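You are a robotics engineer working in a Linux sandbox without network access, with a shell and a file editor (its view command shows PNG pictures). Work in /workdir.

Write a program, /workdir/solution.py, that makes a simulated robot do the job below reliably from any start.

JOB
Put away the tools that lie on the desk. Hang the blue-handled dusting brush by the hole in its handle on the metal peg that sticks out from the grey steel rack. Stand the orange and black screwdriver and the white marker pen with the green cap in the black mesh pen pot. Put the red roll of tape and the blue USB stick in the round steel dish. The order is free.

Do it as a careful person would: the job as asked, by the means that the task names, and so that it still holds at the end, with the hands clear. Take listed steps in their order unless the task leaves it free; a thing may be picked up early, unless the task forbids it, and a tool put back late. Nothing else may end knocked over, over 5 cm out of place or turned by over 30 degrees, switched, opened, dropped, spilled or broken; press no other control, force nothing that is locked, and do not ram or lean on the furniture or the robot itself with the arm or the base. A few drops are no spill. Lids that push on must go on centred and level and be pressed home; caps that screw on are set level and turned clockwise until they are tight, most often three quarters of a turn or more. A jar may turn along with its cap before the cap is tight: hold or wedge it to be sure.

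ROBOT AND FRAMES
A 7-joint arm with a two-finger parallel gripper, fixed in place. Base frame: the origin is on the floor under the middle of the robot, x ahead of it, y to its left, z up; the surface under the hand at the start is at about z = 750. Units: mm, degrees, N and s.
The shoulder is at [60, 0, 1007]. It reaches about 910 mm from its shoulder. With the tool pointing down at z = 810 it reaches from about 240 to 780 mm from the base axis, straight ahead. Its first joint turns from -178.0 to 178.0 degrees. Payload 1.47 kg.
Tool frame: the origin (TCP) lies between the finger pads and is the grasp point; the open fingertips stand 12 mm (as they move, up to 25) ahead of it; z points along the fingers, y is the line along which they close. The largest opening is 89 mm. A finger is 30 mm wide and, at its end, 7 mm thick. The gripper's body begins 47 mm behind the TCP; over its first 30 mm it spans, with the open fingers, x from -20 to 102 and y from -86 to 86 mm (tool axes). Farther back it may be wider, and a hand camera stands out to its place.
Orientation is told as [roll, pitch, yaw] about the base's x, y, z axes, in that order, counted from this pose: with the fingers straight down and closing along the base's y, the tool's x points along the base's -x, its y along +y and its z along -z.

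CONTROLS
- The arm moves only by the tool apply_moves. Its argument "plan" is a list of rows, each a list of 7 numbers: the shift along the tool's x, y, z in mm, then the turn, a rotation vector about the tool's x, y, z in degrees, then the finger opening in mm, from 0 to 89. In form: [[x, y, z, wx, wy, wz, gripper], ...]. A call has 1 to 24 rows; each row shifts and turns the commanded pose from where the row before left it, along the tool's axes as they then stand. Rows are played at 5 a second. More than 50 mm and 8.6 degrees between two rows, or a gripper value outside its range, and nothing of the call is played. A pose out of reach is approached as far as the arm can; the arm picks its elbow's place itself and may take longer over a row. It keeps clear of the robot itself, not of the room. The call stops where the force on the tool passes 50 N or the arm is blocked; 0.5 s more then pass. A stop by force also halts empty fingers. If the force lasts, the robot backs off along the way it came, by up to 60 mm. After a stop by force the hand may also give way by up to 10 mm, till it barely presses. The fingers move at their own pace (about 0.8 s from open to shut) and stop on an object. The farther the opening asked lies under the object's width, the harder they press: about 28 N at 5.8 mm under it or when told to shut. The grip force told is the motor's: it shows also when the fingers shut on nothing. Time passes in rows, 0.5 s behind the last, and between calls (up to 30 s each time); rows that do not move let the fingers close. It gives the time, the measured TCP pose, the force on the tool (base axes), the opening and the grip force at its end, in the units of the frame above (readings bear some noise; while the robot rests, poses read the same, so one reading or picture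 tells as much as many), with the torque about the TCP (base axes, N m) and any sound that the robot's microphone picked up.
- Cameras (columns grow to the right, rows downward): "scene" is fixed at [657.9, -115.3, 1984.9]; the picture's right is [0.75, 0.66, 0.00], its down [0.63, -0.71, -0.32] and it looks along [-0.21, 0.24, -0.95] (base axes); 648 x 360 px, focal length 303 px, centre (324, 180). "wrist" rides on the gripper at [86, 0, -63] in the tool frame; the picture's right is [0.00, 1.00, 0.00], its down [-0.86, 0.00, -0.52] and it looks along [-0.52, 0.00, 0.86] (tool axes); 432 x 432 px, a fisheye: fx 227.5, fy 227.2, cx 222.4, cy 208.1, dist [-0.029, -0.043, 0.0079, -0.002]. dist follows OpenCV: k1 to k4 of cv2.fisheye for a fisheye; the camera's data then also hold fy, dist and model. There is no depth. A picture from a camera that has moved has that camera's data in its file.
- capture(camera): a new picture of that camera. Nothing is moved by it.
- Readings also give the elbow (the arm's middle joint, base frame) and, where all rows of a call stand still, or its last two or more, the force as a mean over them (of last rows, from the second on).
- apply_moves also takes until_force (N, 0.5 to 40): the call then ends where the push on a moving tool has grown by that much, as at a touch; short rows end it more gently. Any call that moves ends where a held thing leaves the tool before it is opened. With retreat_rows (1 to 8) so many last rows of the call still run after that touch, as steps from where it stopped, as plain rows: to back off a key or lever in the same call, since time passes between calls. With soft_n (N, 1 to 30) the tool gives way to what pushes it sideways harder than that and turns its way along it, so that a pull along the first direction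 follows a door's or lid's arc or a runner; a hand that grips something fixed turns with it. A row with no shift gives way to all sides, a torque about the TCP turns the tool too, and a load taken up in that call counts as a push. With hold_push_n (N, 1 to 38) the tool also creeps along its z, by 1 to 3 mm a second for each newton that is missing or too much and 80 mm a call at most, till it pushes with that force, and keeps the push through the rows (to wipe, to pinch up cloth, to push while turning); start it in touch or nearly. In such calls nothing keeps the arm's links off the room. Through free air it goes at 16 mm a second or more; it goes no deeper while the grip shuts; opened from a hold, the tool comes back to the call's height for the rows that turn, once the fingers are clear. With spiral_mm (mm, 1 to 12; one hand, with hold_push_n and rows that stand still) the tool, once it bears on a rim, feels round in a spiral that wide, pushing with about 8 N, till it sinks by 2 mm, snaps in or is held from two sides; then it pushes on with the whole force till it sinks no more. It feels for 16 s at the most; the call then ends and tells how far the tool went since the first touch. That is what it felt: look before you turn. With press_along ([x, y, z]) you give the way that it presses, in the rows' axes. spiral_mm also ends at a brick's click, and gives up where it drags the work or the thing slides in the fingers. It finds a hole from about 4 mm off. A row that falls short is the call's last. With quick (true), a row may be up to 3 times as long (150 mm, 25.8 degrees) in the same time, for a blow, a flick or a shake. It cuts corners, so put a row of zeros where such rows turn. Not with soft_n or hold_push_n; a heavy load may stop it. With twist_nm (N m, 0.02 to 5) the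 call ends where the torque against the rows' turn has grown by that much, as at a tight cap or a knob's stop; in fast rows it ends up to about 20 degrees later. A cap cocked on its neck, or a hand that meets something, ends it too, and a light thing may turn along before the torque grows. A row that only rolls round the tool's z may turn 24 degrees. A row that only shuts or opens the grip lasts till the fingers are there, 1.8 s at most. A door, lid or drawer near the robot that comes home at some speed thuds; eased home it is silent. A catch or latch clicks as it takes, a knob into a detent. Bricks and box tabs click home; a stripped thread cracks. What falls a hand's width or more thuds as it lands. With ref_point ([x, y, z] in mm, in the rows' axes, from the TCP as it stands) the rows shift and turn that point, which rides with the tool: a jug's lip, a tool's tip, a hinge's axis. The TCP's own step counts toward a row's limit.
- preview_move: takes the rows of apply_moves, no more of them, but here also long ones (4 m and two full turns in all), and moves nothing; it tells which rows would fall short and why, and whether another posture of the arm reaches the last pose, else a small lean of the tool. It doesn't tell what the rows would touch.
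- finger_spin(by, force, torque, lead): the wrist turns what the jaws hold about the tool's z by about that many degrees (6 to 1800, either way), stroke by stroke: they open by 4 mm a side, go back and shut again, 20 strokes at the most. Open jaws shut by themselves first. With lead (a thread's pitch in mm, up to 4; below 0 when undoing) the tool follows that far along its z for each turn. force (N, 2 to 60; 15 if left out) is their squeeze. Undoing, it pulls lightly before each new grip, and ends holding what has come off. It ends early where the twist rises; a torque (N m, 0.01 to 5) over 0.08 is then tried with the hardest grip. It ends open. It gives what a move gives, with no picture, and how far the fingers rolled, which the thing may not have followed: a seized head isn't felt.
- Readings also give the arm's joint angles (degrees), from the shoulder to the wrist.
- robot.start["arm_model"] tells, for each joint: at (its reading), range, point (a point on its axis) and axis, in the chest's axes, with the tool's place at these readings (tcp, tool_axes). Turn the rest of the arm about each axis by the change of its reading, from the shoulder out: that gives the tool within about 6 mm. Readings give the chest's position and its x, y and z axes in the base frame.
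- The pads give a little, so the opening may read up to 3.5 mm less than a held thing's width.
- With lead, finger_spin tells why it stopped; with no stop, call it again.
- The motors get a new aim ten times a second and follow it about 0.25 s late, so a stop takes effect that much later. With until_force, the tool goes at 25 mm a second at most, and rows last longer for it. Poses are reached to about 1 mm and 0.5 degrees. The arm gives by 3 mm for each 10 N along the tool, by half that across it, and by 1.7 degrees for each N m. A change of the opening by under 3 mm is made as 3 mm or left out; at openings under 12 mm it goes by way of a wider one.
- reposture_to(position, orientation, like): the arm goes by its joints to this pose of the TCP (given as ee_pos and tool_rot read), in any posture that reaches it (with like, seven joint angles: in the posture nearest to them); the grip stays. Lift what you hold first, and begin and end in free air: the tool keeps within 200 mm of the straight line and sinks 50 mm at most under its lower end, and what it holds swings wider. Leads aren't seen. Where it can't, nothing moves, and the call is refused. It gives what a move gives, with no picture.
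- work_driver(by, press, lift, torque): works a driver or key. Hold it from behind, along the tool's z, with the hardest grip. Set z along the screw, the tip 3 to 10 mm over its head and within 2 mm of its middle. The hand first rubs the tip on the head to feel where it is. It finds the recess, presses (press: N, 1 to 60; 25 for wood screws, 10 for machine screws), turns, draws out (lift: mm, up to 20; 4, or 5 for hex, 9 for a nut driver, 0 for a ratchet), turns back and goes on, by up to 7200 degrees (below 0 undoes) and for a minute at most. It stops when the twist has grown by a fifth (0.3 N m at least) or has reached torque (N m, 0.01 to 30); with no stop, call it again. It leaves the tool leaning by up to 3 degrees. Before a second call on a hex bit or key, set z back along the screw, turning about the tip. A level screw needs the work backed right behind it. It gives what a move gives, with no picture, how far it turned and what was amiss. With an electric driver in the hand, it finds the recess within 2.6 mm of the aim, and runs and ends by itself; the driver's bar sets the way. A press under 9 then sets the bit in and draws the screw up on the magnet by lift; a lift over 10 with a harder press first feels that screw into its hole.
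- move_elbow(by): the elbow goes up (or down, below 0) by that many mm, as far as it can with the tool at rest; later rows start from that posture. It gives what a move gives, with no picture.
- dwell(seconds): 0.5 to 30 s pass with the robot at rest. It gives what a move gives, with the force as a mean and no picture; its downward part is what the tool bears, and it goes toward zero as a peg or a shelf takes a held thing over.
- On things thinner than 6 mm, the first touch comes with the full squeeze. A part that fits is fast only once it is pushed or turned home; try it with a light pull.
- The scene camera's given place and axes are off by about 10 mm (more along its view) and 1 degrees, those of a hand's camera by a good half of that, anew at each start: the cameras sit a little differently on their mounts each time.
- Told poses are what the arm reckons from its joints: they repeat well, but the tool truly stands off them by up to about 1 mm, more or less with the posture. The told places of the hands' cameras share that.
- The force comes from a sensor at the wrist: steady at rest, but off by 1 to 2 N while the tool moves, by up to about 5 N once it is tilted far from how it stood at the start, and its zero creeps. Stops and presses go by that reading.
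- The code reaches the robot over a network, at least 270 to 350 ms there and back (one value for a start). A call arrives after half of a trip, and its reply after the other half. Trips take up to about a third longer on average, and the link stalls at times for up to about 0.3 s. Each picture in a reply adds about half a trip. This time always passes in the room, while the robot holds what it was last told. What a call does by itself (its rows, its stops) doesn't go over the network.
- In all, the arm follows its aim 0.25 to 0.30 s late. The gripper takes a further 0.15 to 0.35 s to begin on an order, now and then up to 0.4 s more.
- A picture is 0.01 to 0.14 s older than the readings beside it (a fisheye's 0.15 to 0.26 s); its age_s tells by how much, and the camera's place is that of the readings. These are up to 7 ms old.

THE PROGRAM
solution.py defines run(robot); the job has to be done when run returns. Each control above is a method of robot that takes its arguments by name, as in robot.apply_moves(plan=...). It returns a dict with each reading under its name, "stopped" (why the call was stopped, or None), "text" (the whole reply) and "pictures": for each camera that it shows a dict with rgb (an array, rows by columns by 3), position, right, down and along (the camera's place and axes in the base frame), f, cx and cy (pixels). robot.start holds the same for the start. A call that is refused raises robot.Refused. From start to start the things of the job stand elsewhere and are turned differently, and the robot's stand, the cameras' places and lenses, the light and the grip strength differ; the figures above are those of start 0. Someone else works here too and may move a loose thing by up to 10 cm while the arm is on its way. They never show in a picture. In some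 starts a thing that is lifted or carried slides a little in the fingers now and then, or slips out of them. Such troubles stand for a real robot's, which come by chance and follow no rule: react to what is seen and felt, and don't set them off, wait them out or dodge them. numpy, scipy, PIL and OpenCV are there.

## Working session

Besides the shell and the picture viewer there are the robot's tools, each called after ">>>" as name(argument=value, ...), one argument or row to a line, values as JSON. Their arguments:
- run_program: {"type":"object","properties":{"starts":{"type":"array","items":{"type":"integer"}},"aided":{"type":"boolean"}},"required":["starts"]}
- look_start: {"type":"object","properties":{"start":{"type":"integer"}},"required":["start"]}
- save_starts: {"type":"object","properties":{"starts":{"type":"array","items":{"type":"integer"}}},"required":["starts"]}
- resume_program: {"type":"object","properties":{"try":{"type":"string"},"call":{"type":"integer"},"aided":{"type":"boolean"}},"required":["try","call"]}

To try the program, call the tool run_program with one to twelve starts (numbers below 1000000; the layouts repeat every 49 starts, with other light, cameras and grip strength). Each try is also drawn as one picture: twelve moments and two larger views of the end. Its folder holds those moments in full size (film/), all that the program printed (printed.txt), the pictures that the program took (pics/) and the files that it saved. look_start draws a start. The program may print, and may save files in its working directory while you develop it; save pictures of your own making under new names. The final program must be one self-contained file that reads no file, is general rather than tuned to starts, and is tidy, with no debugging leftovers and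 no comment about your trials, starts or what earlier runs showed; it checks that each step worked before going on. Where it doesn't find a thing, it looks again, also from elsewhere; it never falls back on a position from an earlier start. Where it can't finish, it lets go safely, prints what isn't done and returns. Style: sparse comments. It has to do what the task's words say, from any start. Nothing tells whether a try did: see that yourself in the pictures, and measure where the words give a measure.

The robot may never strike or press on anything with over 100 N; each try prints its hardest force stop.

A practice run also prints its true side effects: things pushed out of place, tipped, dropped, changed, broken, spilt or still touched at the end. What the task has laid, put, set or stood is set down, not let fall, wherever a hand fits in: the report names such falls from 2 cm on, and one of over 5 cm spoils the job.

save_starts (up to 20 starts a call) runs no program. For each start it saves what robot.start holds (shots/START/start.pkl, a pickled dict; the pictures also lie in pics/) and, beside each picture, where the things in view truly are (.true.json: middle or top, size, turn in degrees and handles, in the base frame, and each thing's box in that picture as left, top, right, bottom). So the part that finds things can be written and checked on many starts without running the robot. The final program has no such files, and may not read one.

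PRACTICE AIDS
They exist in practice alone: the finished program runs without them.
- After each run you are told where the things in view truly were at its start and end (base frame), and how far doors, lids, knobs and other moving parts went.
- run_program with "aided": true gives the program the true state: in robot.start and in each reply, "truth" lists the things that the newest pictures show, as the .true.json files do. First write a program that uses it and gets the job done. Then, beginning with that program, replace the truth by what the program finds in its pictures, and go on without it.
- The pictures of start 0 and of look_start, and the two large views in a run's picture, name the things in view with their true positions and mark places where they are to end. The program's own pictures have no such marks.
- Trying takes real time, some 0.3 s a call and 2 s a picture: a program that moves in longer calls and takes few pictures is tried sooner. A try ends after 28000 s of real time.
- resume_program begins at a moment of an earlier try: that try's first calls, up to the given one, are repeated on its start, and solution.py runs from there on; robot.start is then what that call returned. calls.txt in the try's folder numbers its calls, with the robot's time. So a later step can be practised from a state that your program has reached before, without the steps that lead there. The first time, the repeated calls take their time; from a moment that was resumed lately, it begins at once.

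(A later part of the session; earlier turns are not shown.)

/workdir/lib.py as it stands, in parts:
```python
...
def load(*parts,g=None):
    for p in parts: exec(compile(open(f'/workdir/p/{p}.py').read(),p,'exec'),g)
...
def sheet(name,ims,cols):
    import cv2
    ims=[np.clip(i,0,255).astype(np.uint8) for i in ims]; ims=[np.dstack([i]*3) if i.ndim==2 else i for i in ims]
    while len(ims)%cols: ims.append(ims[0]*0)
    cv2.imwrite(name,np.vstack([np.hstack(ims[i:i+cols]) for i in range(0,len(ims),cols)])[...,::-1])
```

```bash
cd /workdir && cat p/50_job.py; cat p/dev.py; cat mk.sh nt.sh
```

```text
# ---------------------------------------------------------------- the job

HOMES = {TAPE: DISH, STICK: DISH, BRUSH: None, MARKER: POT, SCREWDRIVER: POT}
NOTHING = np.zeros((0, 4))
MAX_TRIES = 3


class Job:
    def __init__(self, robot):
        self.arm = Arm(robot)
        self.troubles = (Failed, robot.Refused)
        self.desk = self.peg = self.held = self.source = None
        self.things, self.left = {}, list(HOMES)
        # what lies in the dish and stands in the pot, counted from their middles
        self.clutter, self.pens = NOTHING, {}

    # ---- what stands in the way

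    def pen_lines(self):
        return {kind: self.things[POT].at + line for kind, line in self.pens.items() if POT in self.things}

    def columns(self, *but):
        rows = [thing.columns() for kind, thing in self.things.items() if kind not in but]
        rows += [np.c_[line + 5 * UP, np.full(len(line), kind.height / 2)] for kind, line in self.pen_lines().items()]
        return np.concatenate(rows + [NOTHING])

    def is_clear(self, poses, lowest):
        """Whether the hand and its load keep above that height and away from everything."""
        points = np.r_[hand_points(self.arm.width), self.held.carried() if self.held else np.zeros((0, 3))]
        swept = np.concatenate([p + points @ R.T for p, R in poses])
        return swept[:, 2].min() > DESK + lowest and clearance(swept, self.columns()).min() > 15

    def travel(self, goal, slack=6):
        """Up, across and down to the goal; a long way is flown higher than the pot, wherever that stands."""
        (p, R), (p1, R1) = self.arm.pose, goal
        lowest = 40 if np.hypot(*(p1 - p)[:2]) < 190 else POT.height + 15
        for z in np.arange(DESK + 50, DESK + 480, 10):
            goals = [(at_height(p, max(p[2], z)), R), (at_height(p1, max(p1[2], z)), R1)]
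            if self.is_clear([pose for pose in self.arm.route(goals, 25, 12) if pose[0][2] > z - 1], lowest):
                break
        self.arm.move(*goals, goal, slack=slack)

    # ---- looking

    def look_from(self, pose):
        p, R = pose
        while not self.is_clear([(p, R)], 50):
            p = p + 20 * UP
        self.travel((p, R), slack=40)
        return self.arm.look()

    def search(self, views, kind, near=None):
        """The best match on the desk in any of the views, away from the other things."""
        homes = [self.things[home].columns() for home in (DISH, POT) if home in self.things and kind in HOMES]
        homes = np.concatenate(homes + [NOTHING])
        taken = np.r_[homes, self.columns(kind) * [1, 1, 1, 0.7]] if kind is STICK else homes

        def allowed(points):
            free = self.desk.holds(points, 390 if kind in HOMES else 520) & (clearance(points, taken) > 0)
            return free if near is None else free & (np.linalg.norm(points - near, axis=1) < 125 + kind.reach)

        found = filter(None, [find(view, kind, allowed) for view in views])
        found = [thing for thing in found if clearance(thing.outline(), homes).min() > -12]
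        return max(found, key=lambda thing: thing.score, default=None)

    def begin(self):
        arm = self.arm
        views = [View(arm.state["pictures"]["wrist"], arm.width, arm.mount)]
        p, R = arm.pose
        for swing in (45, -45, 90, None):
            try:
                self.desk = Desk(views[-1])
                break
            except Failed:
                if swing is None:
                    raise
                arm.move((p, attitude(split(R)[1] + swing, 20)), slack=40)
                views.append(arm.look())
        above = self.desk.at((300, 80, p[2]))
        arm.move((above, attitude(bearing(above - SHOULDER), 20)), slack=40)
        arm.state = arm.robot.move_elbow(by=300)
        survey = self.survey()
        arm.mount[:] = find_mount(survey + views)
        self.take_stock(survey, (DISH, POT, BRUSH, SCREWDRIVER, MARKER, TAPE, STICK))

    def survey(self):
        self.arm.grip(OPEN)
        return [self.look_from(overhead(self.desk.at((along, inward, DESK)), 350))
                for along, inward in ((580, 130), (360, 150), (140, 190))]

    def take_stock(self, views, kinds):
        for kind in kinds:
            self.things.pop(kind, None)
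        for kind in kinds:
            thing = self.search(views, kind)
            if thing:
                self.things[kind] = thing

    def hunt(self, kind):
        """Looks for a missing thing from other places."""
        for along, inward in ((90, 60), (120, 260), (330, 280), (330, 60), (540, 60), (560, 250), (720, 120)):
            goal = overhead(self.desk.at((along, inward, DESK)), 330)
            if strain(*goal) < np.inf:
                thing = self.search([self.look_from(goal)], kind)
                if thing:
                    self.things[kind] = thing
                    return
        raise Failed(f"the {kind.name} is nowhere to be seen")

    def follow(self, view, kind):
        """Takes the thing's place from the picture; tells how far it has moved, or None if it is not seen."""
        old = self.things[kind]
        new = self.search([view], kind, old.at)
        if new is None:
            return None
        self.things[kind] = new
        return np.linalg.norm(new.at - old.at) + abs(wrap(new.yaw - old.yaw))

    def neighbours_moved(self, view, kind):
        moved = False
        for other, old in list(self.things.items()):
            if other is not kind and np.linalg.norm(old.at - view.tcp) < 240 + other.reach:
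                new = self.search([view], other, old.at)
                if new and new.score > 0.8 * old.score and np.linalg.norm(new.at - old.at) > 20:
                    self.things[other], moved = new, True
        return moved

    def check_on(self, kind, height, *spots):
        """A fresh look at the pot or the dish, from the first spot (beyond it, beside it) that shows it."""
        for _ in range(2):
            for spot in spots if kind in self.things else ():
                at = self.things[kind].at
                view = self.look_from(overhead(at + lying(bearing(at - SHOULDER))[:, :2] @ spot, height))
                moved = self.follow(view, kind)
                if moved is not None and moved < 25:
                    return view
            self.hunt(kind)
        raise Failed(f"the {kind.name} does not stay in view")

    def locate_peg(self):
        middle = self.desk.at((-80, 220, 0))
        places = self.desk.at(grid(np.arange(-220, 20, 3), np.arange(120, 330, 3), np.arange(980, 1230, 3)))
        for stations in (((130, 60, 1250), (110, 30, 1330), (60, 50, 1290)),
                         ((170, 110, 1300), (90, 0, 1260), (20, 30, 1310))):
            views = [self.look_from(camera_pose(eye, bearing(middle - eye), 58)) for eye in self.desk.at(stations)]
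            tip, score = find_peg(views, places, self.desk.axes[1])
            if score > 0.35:
                self.peg = tip + 3 * (UP - self.desk.axes[1])
                return
        raise Failed("the peg is nowhere to be seen")

    # ---- checking

    def inspect_dish(self):
        view = self.check_on(DISH, 230, (0, 0), (-30, 30), (-30, -30))
        centre = at_height(self.things[DISH].at, DISH_FLOOR)
        floor = grid(np.arange(-63, 64, 3), np.arange(-63, 64, 3), [0])
        floor = centre + floor[np.linalg.norm(floor, axis=1) < 63]
        seen = {kind: coloured([view], kind, floor + kind.height * UP) for kind in (TAPE, STICK)}
        seen = {kind: points for kind, points in seen.items() if len(points) > 25}
        specks = find_specks(view, centre)
        points = np.concatenate([specks, *seen.values()]) - self.things[DISH].at
        self.clutter = np.c_[points, np.where(np.arange(len(points)) < len(specks), 4, 3)]
        return list(seen)

    def inspect_pot(self):
        views = [self.check_on(POT, 380, (0, 60 * side), (-50, 90 * side), (30, 40 * side)) for side in (1, -1)]
        pot = self.things[POT].at
        above = pot + grid(np.arange(-90, 91, 3), np.arange(-90, 91, 3), np.arange(POT.height + 10, 205, 3))
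        self.pens = {}
        for kind in (MARKER, SCREWDRIVER):
            points = coloured(views, kind, above) - pot
            if len(points) > 20:
                top = np.median(points[points[:, 2] > points[:, 2].max() - 25], 0)
                foot = at_height(-28 * unit(top[:2]), POT_FLOOR - DESK)
                self.pens[kind] = foot + np.arange(0, np.ptp(kind.outline[:, 0]), 6)[:, None] * unit(top - foot)
        return list(self.pens)

    def inspect_peg(self):
        if self.peg is None:
            self.locate_peg()
        for heading in self.desk.heading + np.array([25, 45]):
            view = self.look_from(camera_pose(self.peg - 230 * level(heading) + 60 * UP, heading, 62))
            if hangs(view, self.peg, self.desk):
                return [BRUSH]
        return []

    def inspect(self, home):
        """Looks which tools are in the dish, in the pot or on the peg, and notes what is left to do."""
        self.arm.grip(OPEN)
        there = {DISH: self.inspect_dish, POT: self.inspect_pot, None: self.inspect_peg}[home]()
        self.left = [kind for kind in HOMES if (kind not in there if HOMES[kind] is home else kind in self.left)]

    # ---- taking and putting down

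    def can_place(self, grasp):
        home = HOMES[grasp.kind]
        if home is DISH:
            return bool(dish_places(grasp, self.things[DISH], NOTHING))
        return home is None or bool(pot_places(grasp, self.things[POT], self.columns(grasp.kind, POT), []))

    def choose_grasp(self, thing):
        """The best grasp, and whether the thing can be put away with it or has to be shifted first."""
        columns = self.columns(thing.kind)
        for any_way in (False, True):
            ranked = [(cost + grasp_cost(grasp, thing, columns), grasp) for cost, grasp in grasps(thing.kind, any_way)]
            for grasp in best_first(ranked)[:25]:
                p, R = grasp.on(thing)
                if (any_way or self.can_place(grasp)) and self.arm.reaches((p + 90 * UP, R), (p, R)):
                    return grasp, not any_way
        raise Failed(f"there is no way to take the {thing.kind.name}")

    def hover_over(self, kind):
        """Comes to rest over the thing, following it and its neighbours until they stay where they were seen."""
        self.arm.grip(OPEN)
        moved = np.inf
        for _ in range(6):
            if moved is None or kind not in self.things:
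                self.hunt(kind)
            if moved is None or moved > 12:
                grasp, final = self.choose_grasp(self.things[kind])
            p, R = grasp.on(self.things[kind])
            self.travel((p + 90 * UP, R))
            view = self.arm.look()
            moved = self.follow(view, kind)
            if self.neighbours_moved(view, kind) and moved is not None:
                moved = np.inf
            if moved is not None and moved <= 12:
                return grasp, final
        raise Failed(f"the {kind.name} does not stay in view")

    def take(self, kind):
        arm = self.arm
        grasp, final = self.hover_over(kind)
        p, R = grasp.on(self.things[kind])
        arm.grip(grasp.opening)
        arm.move((p + 90 * UP, R), (p + 45 * UP, R))
        arm.feel(p - arm.pose[0], 5)
        if arm.pose[0][2] > p[2] + 3.5:
            raise Failed(f"something is under the fingers at the {kind.name}")
        arm.grip(0)
        if abs(arm.width - grasp.width) > 6:
            raise Failed(f"the {kind.name} is not between the fingers")
        self.held, self.source = grasp, self.things.pop(kind)
        arm.move((p + 40 * UP, R), step=15)
        self.check_hold()
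        return final

    def lay_on_desk(self):
        """Puts the held thing on a free spot from which it is easy to take."""
        arm, grasp = self.arm, self.held
        for thing in desk_places(grasp, self.source, self.desk, self.columns())[:15] + [self.source]:
            p, R = grasp.on(thing)
            if arm.reaches((p + 45 * UP, R), (p, R)):
                break
        self.travel((p + 45 * UP, R))
        arm.feel(-52 * UP, 3.5)
        self.let_go(10)
        self.things[grasp.kind] = thing
        arm.move((p + 60 * UP, R), step=15)

    def holding(self):
        return self.held is not None and self.arm.width > self.held.width - 10

    def check_hold(self):
        if not self.holding():
            raise Failed(f"the {self.held.kind.name} has slipped out")

    def let_go(self, spare=7):
        self.arm.grip(min(self.arm.width + spare, OPEN))
        self.held = None

    def lay_in_dish(self):
        arm, kind = self.arm, self.held.kind
        self.check_on(DISH, 240, (-80, 0), (-50, -70), (-90, -30))
        dish = self.things[DISH]
        for p, R in dish_places(self.held, dish, self.clutter + [*dish.at, 0])[:12]:
            if arm.reaches((p + 50 * UP, R), (p, R)):
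                break
        else:
            raise Failed("the dish is out of reach")
        self.travel((p + 48 * UP, R))
        self.check_hold()
        arm.feel(-54 * UP, 3.5)
        if arm.pose[0][2] > p[2] + 22:
            raise Failed(f"the {kind.name} does not reach the dish's floor")
        self.let_go()
        arm.move((p + 60 * UP, R), step=15)

    def stand_in_pot(self):
        arm, kind = self.arm, self.held.kind
        self.check_on(POT, 340, (-20, 100), (-20, -100), (-60, 70))
        others = list(self.pen_lines().values())
        for p, R, down in pot_places(self.held, self.things[POT], self.columns(POT), others)[:20]:
            if arm.reaches((p - 120 * down, R), (p, R)):
                break
        else:
            raise Failed("the pot is out of reach")
        self.travel((p - 120 * down, R))
        self.check_hold()
        arm.feel(132 * down, 4)
        if arm.pose[0][2] > p[2] + 18:
            arm.move((p - 120 * down, R), step=15)
            raise Failed(f"the {kind.name} does not reach the pot's floor")
        self.let_go(14)
        p = arm.pose[0] - 45 * R[:, 2]
        arm.move((p, R), (at_height(p, max(p[2], DESK + 270)), R), step=20, slack=40)

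    # ---- the brush

    def aim_at_peg(self, R):
        """Measures the hole and the peg's end from both sides of the handle; gives the hole in the tool's axes."""
        arm = self.arm
        hole, views = np.array([61.0, 0, 10]), []
        for aside in (34, -34):
            p = self.peg - R @ (hole + [0, aside, 34])
            if not views:
                self.travel((p - 90 * self.desk.axes[1], R), slack=40)
            arm.move((p, R))
            views.append(arm.look())
            self.check_hold()
            hole = find_hole(views[-1])
        tip, score = find_peg_end(views, self.peg)
        if score < 3:
            raise Failed("the peg's end is not in view")
        self.peg = tip
        return hole

    def thread(self, R, hole):
        """Feeds the hole over the peg's end in small steps, giving way to what pushes sideways."""
        arm = self.arm
        flush = self.peg - R @ hole
        arm.move((flush - 34 * R[:, 2], R), (flush - 19 * R[:, 2], R), step=12)
        arm.move((flush - 18 * R[:, 2], R))
        rest, blocked = arm.force, 0
        for _ in range(60):
            push, depth = (arm.force - rest) @ R, (arm.pose[0] - flush) @ R[:, 2]
            aside = np.hypot(*push[:2])
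            give = push[:2] * min(0.2, 0.6 / aside) if aside > 0.5 else (0, 0)
            stuck = push[2] < -1.3
            if depth > (1 if stuck else 4):
                return
            blocked += stuck
            if blocked > 12:
                break
            arm.nudge(*give, -1.5 if stuck else 1.5)
            self.check_hold()
        raise Failed("the hole does not go over the peg")

    def check_threaded(self):
        """A peg in the hole holds the brush back on both sides."""
        arm = self.arm
        pushes = []
        for step in (2.5, -5, 2.5):
            arm.nudge(0, step, 0)
            pushes.append(arm.force @ arm.pose[1][:, 1])
        self.check_hold()
        if pushes[1] - pushes[0] < 2.5:
            raise Failed("the peg is not in the hole")

    def work_round_bend(self):
        """The hole fits closely, so it is rocked to and fro while the hand pushes it on to the level part."""
        arm, inward = self.arm, self.desk.axes[1]
        bend = self.peg + 13 * (inward - UP)
        for way in (1, -1) * 24:
            p, R = arm.pose
            pads = p + 17.5 * R[:, 2]
            if (pads - self.peg) @ inward > 16:
                return
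            slope = np.degrees(np.arctan2(bend[2] - pads[2], (bend - pads) @ inward))
            swing = min(min(slope - 2, 72) - np.degrees(np.arccos(-R[2, 2])), 8)
            if swing > 1.5:
                arm.play([[0, 0, 0, 0, swing, 0, 0]] + arm.still(1), ref_point=[0, 0, 17.5])
                p, R = arm.pose
            rocking = [[0, 0, 0, 0, 0, angle * way, 0] for angle in (4.5, 4.5, -4.5, -4.5)]
            arm.play(rocking, ref_point=((bend - p) @ R).tolist(), hold_push_n=20)
            self.check_hold()

    def hang(self):
        arm = self.arm
        R = attitude(self.desk.heading, 46)
        try:
            self.thread(R, self.aim_at_peg(R))
            self.check_threaded()
            self.work_round_bend()
            self.let_go(36)
        finally:
            p, R = arm.pose
            if np.linalg.norm(p - self.peg) < 130:
                p = p - 45 * R[:, 2]
                clear = p + [130, -25, 90] @ self.desk.axes, attitude(self.desk.heading, 45)
                arm.move((p, R), clear, step=15, slack=60)

    # ---- the whole

    def put_away(self, kind):
        home = HOMES[kind]
        if home is None and self.peg is None:
            self.locate_peg()
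        if home is DISH and not len(self.clutter):
            self.inspect(DISH)
        if home is POT and POT not in self.things:
            self.hunt(POT)
        if not self.take(kind):
            self.lay_on_desk()
            if not self.take(kind):
                raise Failed(f"the {kind.name} cannot be held in the right way")
        {DISH: self.lay_in_dish, POT: self.stand_in_pot, None: self.hang}[home]()
        self.inspect(home)
        if kind in self.left:
            raise Failed(f"the {kind.name} is not in its place")

    def empty_hand(self):
        self.arm.play(self.arm.still(2))
        if self.holding():
            self.lay_on_desk()
        else:
            self.let_go(12)

    def recover(self, kind):
        """Empties the hand and looks where things have got to."""
        self.empty_hand()
        views = self.survey()
        for home in (DISH, POT):
            self.things.update({home: thing for thing in [self.search(views, home)] if thing})
        self.take_stock(views, self.left)
        if kind not in self.things:
            self.inspect(HOMES[kind])

    def attempt(self, step, *arguments):
        try:
            step(*arguments)
            return True
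        except self.troubles as trouble:
            print("Trouble:", trouble)
            return False

    def work(self):
        tries = dict.fromkeys(HOMES, 0)

        def open_tools():
            return [kind for kind in self.left if tries[kind] < MAX_TRIES]

        while open_tools():
            while open_tools():
                kind = min(open_tools(), key=lambda kind: tries[kind] // 2)
                tries[kind] += 1
                if not self.attempt(self.put_away, kind):
                    self.attempt(self.recover, kind)
            for home in (POT, None, DISH):
                self.attempt(self.inspect, home)


def run(robot):
    job = Job(robot)
    if job.attempt(job.begin):
        job.work()
    if job.held:
        job.attempt(job.empty_hand)
    if job.left:
        print("Not put away:", ", ".join(kind.name for kind in job.left))


# ---- development wrapper
import pickle, time, traceback
np.set_printoptions(precision=1, suppress=True, linewidth=200)
NAMES = {'brush': 'dusting brush', 'screwdriver': 'cross screwdriver', 'marker': 'marker pen', 'tape': 'insulating tape', 'USB stick': 'usb stick', 'pen pot': 'pen pot', 'dish': 'steel parts dish'}
class Tap:
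    def __init__(s, robot):
        s.r = robot; s.start = robot.start; s.Refused = robot.Refused; s.log = []; s.last = robot.start; s.n = 0; s.truth = {}; s.tag = 'start'; s.job = None
        if 'pictures' in s.start and 'grip_width' in s.start: s.keep(s.start)
    def keep(s, out):
        tr = out.get('truth') or []
        if isinstance(tr, dict): tr = tr['things']
        for t in tr:
            old = s.truth.get(t['name'])
            s.truth[t['name']] = t
        held = s.job and s.job.held
        if 'wrist' in out['pictures']:
            s.log.append(dict(pic=out['pictures']['wrist'], truth=tr, n=s.n, tag=s.tag, mount=s.job and s.job.arm.mount.copy(), held=held and (held.kind.name, held.p, held.R, held.foot),
                              state={k: v for k, v in s.last.items() if k not in ('pictures', 'truth', 'text')}))
        if held and NAMES[held.kind.name] in [t['name'] for t in tr]:
            t = s.truth[NAMES[held.kind.name]]; p, R = s.job.arm.pose
            mid = ([0, 0, held.kind.height / 2] - held.p) @ held.R; ax = R @ held.R[0]
            say('   in hand', (np.array(t['centre']) - p) @ R - mid, 'tilt', t['tilt'], 'vs %.0f' % np.degrees(np.arccos(np.clip((R @ held.R[2])[2], -1, 1))), 'w', s.job.arm.width)
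    def __getattr__(s, name):
        def call(**kw):
            out = getattr(s.r, name)(**kw); s.n += 1
            if 'ee_pos' in out: s.last = out
            if name == 'capture': s.keep(out)
            if out.get('stopped') and not ('until_force' in kw and 'as much as was asked' in out['stopped']): say('   stopped:', out['stopped'][:150])
            return out
        return call
NOTES = []
def say(*a): NOTES.append('[%d] ' % TAP.n + ' '.join(map(str, a)))
def spy(owner, name, after=None):
    fn = getattr(owner, name)
    def wrapped(self, *a, **k):
        if owner is Job: TAP.job = self; old = TAP.tag; TAP.tag = name
        try: out = fn(self, *a, **k)
        except Failed as e:
            if not getattr(e, 'said', 0): say('!! FAILED in', name, e, TAP.job.arm.pose[0], np.round(TAP.job.arm.state['joint angles'])); e.said = 1
            raise
        finally:
            if owner is Job: TAP.tag = old
        if after: after(self, out, *a)
        return out
    setattr(owner, name, wrapped)
def err(job, kind):
    t = TAP.truth.get(NAMES[kind.name]); th = job.things.get(kind)
    if not th: return kind.name + ' missing'
    if not t: return '%s %.2f' % (kind.name, th.score)
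    return '%s %.2f %s %.0f' % (kind.name, th.score, (th.at - t['centre'])[:2], 0 if kind.round else wrap(th.yaw - t['yaw']))
def gr(job, g, thing):
    g, final = g; p, R = g.on(thing); return say('grasp' if final else 'SHIFT', g.kind.name, g.along, 'lean', np.round(split(g.R)[0][:2]), 'yaw %.0f' % split(g.R)[1], 'open', g.opening, 'bite %.1f' % g.bite, 'stretch %.0f' % stretch(p, R), 'twist %.0f' % wrap(split(R)[1] - bearing(p - SHOULDER)))
spy(Job, 'begin', lambda j, o: say('mount', j.arm.mount, '; '.join(err(j, k) for k in (*HOMES, POT, DISH))))
spy(Job, 'follow', lambda j, o, v, k: say('  follow', err(j, k), 'moved', o if o is None else round(o)))
spy(Job, 'inspect', lambda j, o, h: say('inspect', h and h.name, 'left', [k.name for k in j.left], 'specks', (j.clutter[j.clutter[:, 3] == 4, :2]).round().tolist() if h is DISH else '', {k.name: l[-1].round().tolist() for k, l in j.pens.items()} if h is POT else ''))
spy(Job, 'choose_grasp', gr)
spy(Job, 'take', lambda j, o, k: say('took', k.name, 'w', j.arm.width))
spy(Job, 'let_go', lambda j, o, *a: say('let go at', j.arm.pose[0], 'lean %.0f' % np.linalg.norm(split(j.arm.pose[1])[0]), 'J', np.round(j.arm.state['joint angles'])))
spy(Arm, 'feel', lambda a, o, *k: say('  feel', o, 'z %.1f' % a.pose[0][2], 'F', a.force))
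for _n in ('hunt', 'check_on', 'locate_peg', 'lay_in_dish', 'stand_in_pot', 'survey', 'put_away', 'hang', 'lay_on_desk', 'inspect_dish', 'inspect_pot', 'inspect_peg', 'recover', 'hover_over', 'check_threaded'): spy(Job, _n)
def true_tip(j):
    t = TAP.truth['rack peg']; return at_height(np.array(t['top']) - 47 * level(t['yaw'] + 90), 1138.3)
def pegnote(j): return (j.peg - true_tip(j)) @ j.desk.axes.T if 'rack peg' in TAP.truth else j.peg
spy(Job, 'locate_peg', lambda j, o: say('peg', pegnote(j)))
spy(Job, 'aim_at_peg', lambda j, o, R: say('peg', pegnote(j), 'hole', o))
spy(Job, 'thread'); spy(Job, 'work_round_bend')
_fe = find_peg_end
def find_peg_end(*a):
    o = _fe(*a); say('  end score %.1f' % o[1]); return o
_play = Arm.play
def play(a, rows, **k):
    o = _play(a, rows, **k); j = TAP.job; p, R = a.pose
    if TAP.tag in ('thread', 'check_threaded'): say('    th', (p - j.peg) @ R, 'F', a.force @ R)
    if TAP.tag == 'work_round_bend' and 'hold_push_n' in k: say('    bend', (p + 17.5 * R[:, 2] - j.peg) @ j.desk.axes.T, 'pitch %.0f' % np.degrees(np.arccos(-R[2, 2])), 'F', a.force @ R, a.width)
    return o
Arm.play = play
_feel = Arm.feel
def feel(a, *k):
    if TAP.job.held and TAP.job.held.kind in (MARKER, SCREWDRIVER) and 'truth' in TAP.start: a.robot.capture(camera='wrist')
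    return _feel(a, *k)
Arm.feel = feel
spy(Job, 'neighbours_moved', lambda j, o, *a: o and say('!! neighbours moved', '; '.join(err(j, k) for k in j.things)))
_run = run
def run(robot):
    global TAP
    TAP = Tap(robot); t = time.process_time()
    try: _run(TAP)
    except Exception: print(traceback.format_exc()[-700:])
    pickle.dump(TAP.log, open('log.pkl', 'wb')); open('notes.txt', 'w').write('\n'.join(NOTES) + '\ncpu %.0f\n' % (time.process_time() - t))
    for n in NOTES:
        if '!!' in n and 0: print(n)
cd /workdir; cat p/[1-9]*.py $@ > solution.py; python3 -c "import ast;ast.parse(open('solution.py').read())"
for d in "$@"; do echo == $d; grep -v "  feel False\|     th \|took\|    bend\|moved [0-9]$" $d/notes.txt | cut -c1-170; done
```

```bash
cd /workdir && ls runs | tail -20; cat runs/027_start19/notes.txt | cut -c1-170 | sed -n 1,140p
```

```text
020_start31
020_start34
020_start4
020_start7
021_start0
022_start0
023_start0
024_start0
025_start10
025_start15
025_start2
025_start23
026_start1
026_start3
027_start19
027_start30
027_start4
027_start5
027_start6
027_start8
[12] mount [ 3.3 -6.1  0.2 -0.2 -0.  -0.5] tape 0.81 [-2.1  2.2] 0; USB stick 0.60 [-3.8  0.8] 1; brush 0.75 [-2.5 -0.4] 0; marker 0.80 [-3.2  0. ] 0; screwdriver 0.52 [-
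[15]   follow dish 0.44 [-0.3  0.7] 0 moved 3
[15] inspect dish left ['tape', 'USB stick', 'brush', 'marker', 'screwdriver'] specks [[-9.0, -28.0], [25.0, 1.0]] 
[16] grasp tape 0 lean [  0. -28.] yaw 0 open 82 bite 7.5 stretch 587 twist 6
[19]   follow tape 0.71 [-1.4  1.2] 0 moved 1
[23]   feel False z 777.3 F [-0.7  0.   1. ]
[25] took tape w 61.0
[28]    in hand [2.4 0.4 1.6] tilt 3 vs 3 w 61.0
[28]   follow dish 0.66 [-2.4 -1.1] 0 moved 3
[32]   feel True z 791.3 F [-0.3  0.3  0.8]
[33] let go at [549.3 385.1 791.3] lean 28 J [ 44.  32.  -3. 116.  35.   5. -37.]
[38]   follow dish 0.46 [-3.6 -2.7] 0 moved 2
[38] inspect dish left ['USB stick', 'brush', 'marker', 'screwdriver'] specks [[-13.0, 1.0], [-9.0, -25.0], [-6.0, 22.0], [18.0, -28.0], [28.0, 3.0]] 
[39] grasp USB stick -5 lean [  0. -12.] yaw 0 open 38 bite 2.5 stretch 355 twist 33
[42]   follow USB stick 0.61 [-1.8 -2.1] -0 moved 6
[46]   feel False z 780.2 F [-0.2  0.2  0.3]
[48] took USB stick w 18.1
[51]    in hand [2.7 0.3 1. ] tilt 19 vs 18 w 18.1
[51]   follow dish 0.62 [-1.9 -0.9] 0 moved 2
[55]   feel True z 794.3 F [-0.5  0.   0.6]
[56] let go at [578.4 439.9 794.4] lean 12 J [ 62.  52. -28.  77.  15.  50.  51.]
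[61]   follow dish 0.43 [-3.5 -3.1] 0 moved 3
[61] inspect dish left ['brush', 'marker', 'screwdriver'] specks [[-26.0, 0.0], [-8.0, -25.0], [-5.0, 23.0], [28.0, 3.0]] 
[70] peg [-0.6 -2.2 -0.4]
[71] grasp brush -40.5 lean [ 0. -0.] yaw 180 open 48 bite 6.5 stretch 402 twist -7
[74]   follow brush 0.55 [-2.4 -1.5] -0 moved 1
[78]   feel False z 777.1 F [-0.   0.1 -0.1]
[80] took brush w 25.2
[84]    in hand [2.7 0.1 0.7] tilt 46 vs 46 w 25.2
[87]    in hand [2.2 0.6 1.8] tilt 51 vs 46 w 25.2
[87]   end score 9.9
[87] peg [-0.2  0.  -1.4] hole [62.3  0.2  5.5]
[88]     th [-62.1  -0.2 -24.7] F [ 0.2 -1.  -0.3]
[89]     th [-61.8   0.  -23.6] F [-0.  -0.8 -0.5]
[90]     th [-62.6   0.6 -22.1] F [ 0.1 -0.9 -0.8]
[91]     th [-61.7   0.2 -20.4] F [ 0.2 -0.9 -0.7]
[92]     th [-62.2   0.5 -19.1] F [ 0.2 -0.7 -0.7]
[93]     th [-62.1   0.1 -17.2] F [ 0.  -1.  -0.8]
[94]     th [-62.2   0.4 -15.7] F [ 0.1 -0.9 -0.6]
[95]     th [-62.7  -0.3 -14.7] F [ 0.1 -0.8 -0.6]
[96]     th [-62.5   0.3 -12.7] F [ 0.3 -1.1 -1. ]
[97]     th [-62.3  -0.1 -12.2] F [-1.6 -1.7 -2.5]
[98]     th [-62.4  -0.3 -13.1] F [ 0.  -0.8 -0.8]
[99]     th [-62.8   0.3 -11.6] F [ 0.1 -1.1 -0.8]
[100]     th [-62.5  -0.5 -10. ] F [ 0.1 -0.8 -0.7]
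[101]     th [-62.7  -0.   -8.6] F [-0.3 -1.2 -0.7]
[102]     th [-62.8  -0.1  -6.9] F [ 0.1 -1.2 -0.9]
[103]     th [-62.5  -0.6  -5.1] F [ 0.2 -0.7 -0.7]
[104]     th [-62.5  -0.4  -4.4] F [-0.8 -1.1 -1.4]
[105]     th [-62.5  -0.5  -4.1] F [-0.3 -1.4 -3.2]
[106]     th [-62.5  -0.4  -4. ] F [-0.1 -4.2 -3.9]
[107]     th [-62.4  -0.2  -4. ] F [ 0.7  1.2 -3.8]
[108]     th [-62.4  -0.4  -4. ] F [ 2.1 -0.2 -2.8]
[109]     bend [ -0.9 -29.8 -57.1] pitch 47 F [ -2.3   0.5 -14.8] 25.2
[110]     bend [ -0.3 -28.1 -58.1] pitch 47 F [ -2.    1.8 -17.6] 25.2
[111]     bend [ -1.2 -27.8 -58.4] pitch 47 F [ -3.2   0.5 -19.9] 25.2
[112]     bend [ -0.4 -27.9 -58.4] pitch 47 F [ -2.5   1.3 -18.8] 25.2
[113]     bend [ -1.4 -27.6 -58.5] pitch 47 F [ -2.    0.9 -18.8] 25.2
[114]     bend [ -0.6 -27.4 -58.5] pitch 47 F [ -3.    1.8 -19.2] 25.2
[115]     bend [ -1.2 -27.3 -58.4] pitch 47 F [ -3.8   0.5 -19.3] 25.2
[116]     bend [ -0.3 -27.2 -58.5] pitch 47 F [ -2.7   1.1 -18.7] 25.2
[117]     bend [ -1.3 -27.3 -58.5] pitch 47 F [ -3.1   0.1 -18.4] 25.2
[118]     bend [ -0.4 -26.8 -58.6] pitch 47 F [ -3.    1.4 -20.3] 25.2
[119]     bend [ -1.2 -27.2 -58.7] pitch 47 F [ -2.8   0.  -19.5] 25.2
[120]     bend [ -0.3 -27.  -58.6] pitch 47 F [ -2.    1.1 -17.8] 25.5
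[121]     bend [ -1.2 -26.8 -58.4] pitch 47 F [ -3.9   1.2 -19.1] 25.5
[122]     bend [ -0.1 -26.7 -58.7] pitch 47 F [ -2.3   1.1 -19.3] 25.5
[123]     bend [ -0.8 -26.7 -58.7] pitch 47 F [ -2.9   0.4 -19.8] 25.5
[124]     bend [ -0.2 -26.6 -58.7] pitch 47 F [ -3.3   1.7 -20.4] 25.5
[125]     bend [ -0.9 -26.6 -58.7] pitch 47 F [ -2.    0.9 -18.5] 25.5
[126]     bend [  0.1 -26.6 -58.8] pitch 47 F [ -3.3   1.  -19.9] 25.5
[127]     bend [ -1.5 -26.3 -59.1] pitch 47 F [ -2.    1.4 -18.4] 25.5
[128]     bend [ -0.1 -26.6 -58.8] pitch 47 F [ -2.3   1.4 -19.1] 25.5
[129]     bend [ -1.2 -26.1 -58.9] pitch 47 F [ -1.9   1.  -18.8] 25.5
[130]     bend [ -0.2 -26.3 -59. ] pitch 47 F [ -1.9   1.4 -19. ] 25.5
[131]     bend [ -0.9 -26.2 -59. ] pitch 47 F [ -2.6   0.4 -19.5] 25.5
[132]     bend [ -0.4 -26.  -59.1] pitch 47 F [ -2.7   1.8 -19.8] 25.5
[133]     bend [ -1.3 -26.  -59.1] pitch 47 F [ -2.5   1.3 -19.6] 25.5
[134]     bend [ -0.5 -25.8 -59.2] pitch 47 F [ -3.2   1.4 -20.1] 25.5
[135]     bend [ -1.2 -25.5 -59.4] pitch 47 F [ -3.3   0.8 -19.9] 25.5
[136]     bend [ -0.2 -25.3 -59.2] pitch 47 F [ -1.7   1.7 -18.9] 25.5
[137]     bend [ -0.9 -25.4 -59.1] pitch 47 F [ -2.    0.6 -18.1] 25.5
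[138]     bend [ -0.4 -25.2 -59.3] pitch 47 F [ -2.7   1.8 -19.6] 25.5
[140]     bend [ -1.4 -23.7 -60. ] pitch 49 F [ -1.7   1.3 -21.1] 25.5
[141]     bend [ -0.5 -23.6 -60. ] pitch 49 F [ -1.9   1.7 -21.2] 25.5
[142]     bend [ -0.9 -23.5 -60. ] pitch 49 F [ -0.9   0.2 -19.8] 25.5
[143]     bend [ -0.4 -23.3 -60.1] pitch 49 F [ -1.4   1.8 -20. ] 25.5
[144]     bend [ -0.7 -23.3 -60.4] pitch 49 F [ -1.4   0.8 -19.7] 25.5
[146]     bend [ -0.2 -22.2 -60.8] pitch 50 F [ -0.1   1.5 -19.4] 25.5
[147]     bend [ -1.2 -21.9 -60.8] pitch 51 F [  0.1   0.4 -18.8] 25.5
[148]     bend [ -0.5 -20.9 -61.4] pitch 51 F [  1.6   1.4 -19. ] 25.5
[150]     bend [ -1.4 -19.5 -61.9] pitch 53 F [  1.4   0.  -18.8] 25.5
[152]     bend [ -0.4 -17.6 -62.3] pitch 55 F [  4.    1.8 -18.4] 25.5
[154]     bend [ -1.1 -15.6 -62.9] pitch 57 F [  5.8   0.6 -17.5] 25.5
[156]     bend [ -0.6 -13.5 -63.7] pitch 58 F [  6.7   1.3 -18.3] 25.5
[158]     bend [ -1.1 -10.2 -64.3] pitch 61 F [ 10.1   0.5 -17.4] 25.5
[160]     bend [ -0.8  -6.7 -64.8] pitch 64 F [ 12.7  -0.1 -15.9] 25.5
[162]     bend [ -0.7  -2.7 -65.4] pitch 67 F [ 15.9   0.6 -17.3] 25.5
[164]     bend [ -0.8   1.2 -65.4] pitch 71 F [ 20.4  -0.1 -16.5] 25.5
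[165]     bend [ -1.1   1.7 -65.4] pitch 71 F [ 20.    1.2 -17.8] 25.5
[166]     bend [ -0.6   2.9 -65.5] pitch 72 F [ 21.4   0.7 -16.5] 25.5
[167] let go at [ 325.9  439.7 1060.4] lean 69 J [  3. -26.  62. 154.  17. -25.  12.]
[175] inspect None left ['brush', 'marker', 'screwdriver'] specks  
[175] !! FAILED in put_away the brush is not in its place [ 332.9  233.1 1090.5] [ 71. -65. -46. 156.  13.  39. -66.]
[176] let go at [ 332.9  233.1 1090.5] lean 62 J [ 71. -65. -46. 156.  13.  39. -66.]
[191] inspect None left ['brush', 'marker', 'screwdriver'] specks  
[192] !! FAILED in hunt the arm fell short (None) [ 316.   203.1 1031.5] [ 164.   55. -153.  150.   51.   78.  -63.]
[193] let go at [ 316.1  203.1 1031.6] lean 29 J [ 164.   55. -153.  150.   51.   78.  -63.]
[208] inspect None left ['brush', 'marker', 'screwdriver'] specks  
[209] grasp marker 54 lean [ 0. 36.] yaw 180 open 38 bite 7.0 stretch 402 twist -54
[213]   follow marker 0.79 [-0.7 -0.1] 0 moved 3
[217]   feel False z 780.8 F [-0.5 -0.1  1.1]
[219] took marker w 20.4
[222]    in hand [-0.2  0.8  0.9] tilt 11 vs 13 w 20.4
[222]   follow pen pot 0.53 [-1.8 -0.7] 0 moved 1
[225]    in hand [-2.7  0.7  2.5] tilt 66 vs 68 w 20.4
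[227]   feel True z 883.6 F [ 0.  -0.4  0.4]
[228] let go at [546.7  28.7 883.5] lean 32 J [ 144.  -10. -128.  128.  -54.   50.  -68.]
[233]   follow pen pot 0.50 [-2.3  0.1] 0 moved 1
[236]   follow pen pot 0.57 [-2.5  1.8] 0 moved 2
[236] inspect pen pot left ['brush', 'screwdriver'] specks  {'marker': [12.0, -23.0, 127.0]}
[237] grasp screwdriver -58 lean [ 0. 12.] yaw 180 open 51 bite 13.5 stretch 576 twist -32
[240]   follow screwdriver 0.48 [-2.3  4.5] -1 moved 4
[244]   feel False z 779.6 F [-0.3 -0.1  0.3]
[246] took screwdriver w 33.7
[249]    in hand [2.6 1.1 1. ] tilt 11 vs 11 w 33.7
[249]   follow pen pot 0.47 [-1.9 -0.5] 0 moved 2
[252]    in hand [3.6 0.9 0.5] tilt 64 vs 64 w 33.7
[254]   feel True z 906.1 F [-0.2 -0.2  0.5]
[255] let go at [520.1  54.  906.1] lean 76 J [101. -98. -91. 104. -22.  80. -86.]
[260]   follow pen pot 0.45 [-2.  -0.3] 0 moved 0
[263]   follow pen pot 0.49 [-2.6  1.4] 0 moved 2
[263] inspect pen pot left ['brush'] specks  {'marker': [11.0, -25.0, 127.0], 'screwdriver': [-24.0, 50.0, 187.0]}
[284] !! FAILED in hunt the brush is nowhere to be seen [ 809.1 -173.1  980.2] [ 139.  -47. -136.   71.  -44.   43.   22.]
[285] let go at [ 809.1 -173.2  980.2] lean 33 J [ 139.  -47. -136.   71.  -44.   43.   22.]
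[300] inspect None left ['brush'] specks  
[303]   follow pen pot 0.45 [-1.7 -0.4] 0 moved 1
[306]   follow pen pot 0.49 [-2.3  1.4] 0 moved 2
[306] inspect pen pot left ['brush'] specks  {'marker': [10.0, -22.0, 128.0], 'screwdriver': [-24.0, 50.0, 187.0]}
[312] inspect None left ['brush'] specks  
```

```bash
cd /workdir && cat lib.py th.py jt.py tr.py; ls runs/027_start19; head -5 runs/027_start19/calls.txt
```

```text
import pickle,glob,json,sys,time
import numpy as np
np.set_printoptions(precision=1,suppress=True,linewidth=200)
def load(*parts,g=None):
    for p in parts: exec(compile(open(f'/workdir/p/{p}.py').read(),p,'exec'),g)
def logs(pat):
    return [(f.split('/')[-2],pickle.load(open(f,'rb'))) for f in sorted(glob.glob(f'/workdir/runs/{pat}/log.pkl'))]
def truths(L):
    T={}
    for e in L:
        tr=e['truth'] or []
        if isinstance(tr,dict): tr=tr.get('things',tr)
        for t in tr: T[t['name']]=t
    return T
def sheet(name,ims,cols):
    import cv2
    ims=[np.clip(i,0,255).astype(np.uint8) for i in ims]; ims=[np.dstack([i]*3) if i.ndim==2 else i for i in ims]
    while len(ims)%cols: ims.append(ims[0]*0)
    cv2.imwrite(name,np.vstack([np.hstack(ims[i:i+cols]) for i in range(0,len(ims),cols)])[...,::-1])
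import sys,re,itertools
cols=[]
for f in sys.argv[1:]:
    rows=[l for l in open(f+'/notes.txt') if ' th ' in l]
    hole=[l for l in open(f+'/notes.txt') if ' hole ' in l and 'peg [' in l]
    h=[float(x) for x in re.findall(r'-?\d+\.\d*',hole[-1].split('hole')[1])]
    c=[]
    for l in rows:
        x=[float(v) for v in re.findall(r'-?\d+\.\d*',l)]
        c.append('%4.1f %4.1f %5.1f|%4.1f %4.1f %4.1f'%(x[0]+h[0],x[1]+h[1],x[2]+h[2],*x[3:6]))
    cols.append(c)
for r in itertools.zip_longest(*cols,fillvalue=' '*30): print('   '.join(r))
import pickle,sys,numpy as np
from lib import *
load('10_base',g=globals())
for f in sys.argv[1:]:
    L=pickle.load(open(f+'/log.pkl','rb')); print(f); last=None
    for e in L:
        s=e['state']; R=Rotation.from_euler('xyz',s['tool_rot'],degrees=True).as_matrix()*[-1,1,-1]; p=np.array(s['ee_pos'])
        J=np.round(s['joint angles']).astype(int)
        if last is None or abs(J[2]-last)>25: print('  ',e['n'],e['tag'],J,'elbow z %.0f'%s['elbow'][2],'stretch %.0f'%stretch(p,R),'bearing %.0f'%bearing(p-247*R[:,2]-SHOULDER)); last=J[2]
import pickle,sys
L=pickle.load(open(sys.argv[1]+'/log.pkl','rb')); last={}
for e in L:
    tr=e['truth'] or []
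    if isinstance(tr,dict): tr=tr['things']
    for t in tr:
        if 'centre' in t and (len(sys.argv)<3 or any(k in t['name'] for k in sys.argv[2:])) and t['name']!='case screw':
            s=(t['centre'],t.get('yaw'),t.get('tilt'))
            o=last.get(t['name'])
            if o is None and len(sys.argv)>2 or o is not None and max(abs(a-b) for a,b in zip(o[0],s[0]))>2: print(e['n'],e['tag'],t['name'],s,'HELD' if e['held'] else '')
            last[t['name']]=s
calls.txt
film
film.png
log.pkl
notes.txt
pics
printed.txt
solution.py
1 5.9 s apply_moves
2 7.4 s apply_moves
3 8.6 s move_elbow
4 12.1 s apply_moves
5 13.5 s dwell
```

```bash
cd /workdir && cat > t33.py <<'E'
from lib import *
import cv2
L=pickle.load(open('runs/027_start19/log.pkl','rb'))
ims=[]
for e in L:
    if e['tag']=='hang' or e['n'] in (84,87):
        print(e['n'],e['tag'],[t for t in e['truth'] if 'brush' in t['name']] if isinstance(e['truth'],list) else '')
        ims.append(cv2.resize(e['pic']['rgb'],None,fx=2,fy=2,interpolation=cv2.INTER_CUBIC))
sheet('v/a.png',ims,2)
E
python3 t33.py; cat > t34.py <<'E'
E
ls v | head
```

```text
84 aim_at_peg [{'name': 'dusting brush', 'centre': [248.0, 410.0, 1084.0], 'size': [220.0, 51.0, 17.0], 'yaw': -136.0, 'tilt': 46, 'foot_top_z': [999.0, 1170.0], 'handles': [[280.0, 441.0, 1130.0]]}]
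87 aim_at_peg [{'name': 'dusting brush', 'centre': [293.0, 360.0, 1082.0], 'size': [220.0, 51.0, 17.0], 'yaw': -136.0, 'tilt': 51, 'foot_top_z': [991.0, 1173.0], 'handles': [[322.0, 389.0, 1131.0]]}]
a.png
b.png
fing.pkl
m_scene.png
m_wrist.png
mounts.pkl
s10_0.png
s10_2.png
s10_3.png
s10_5.png
```

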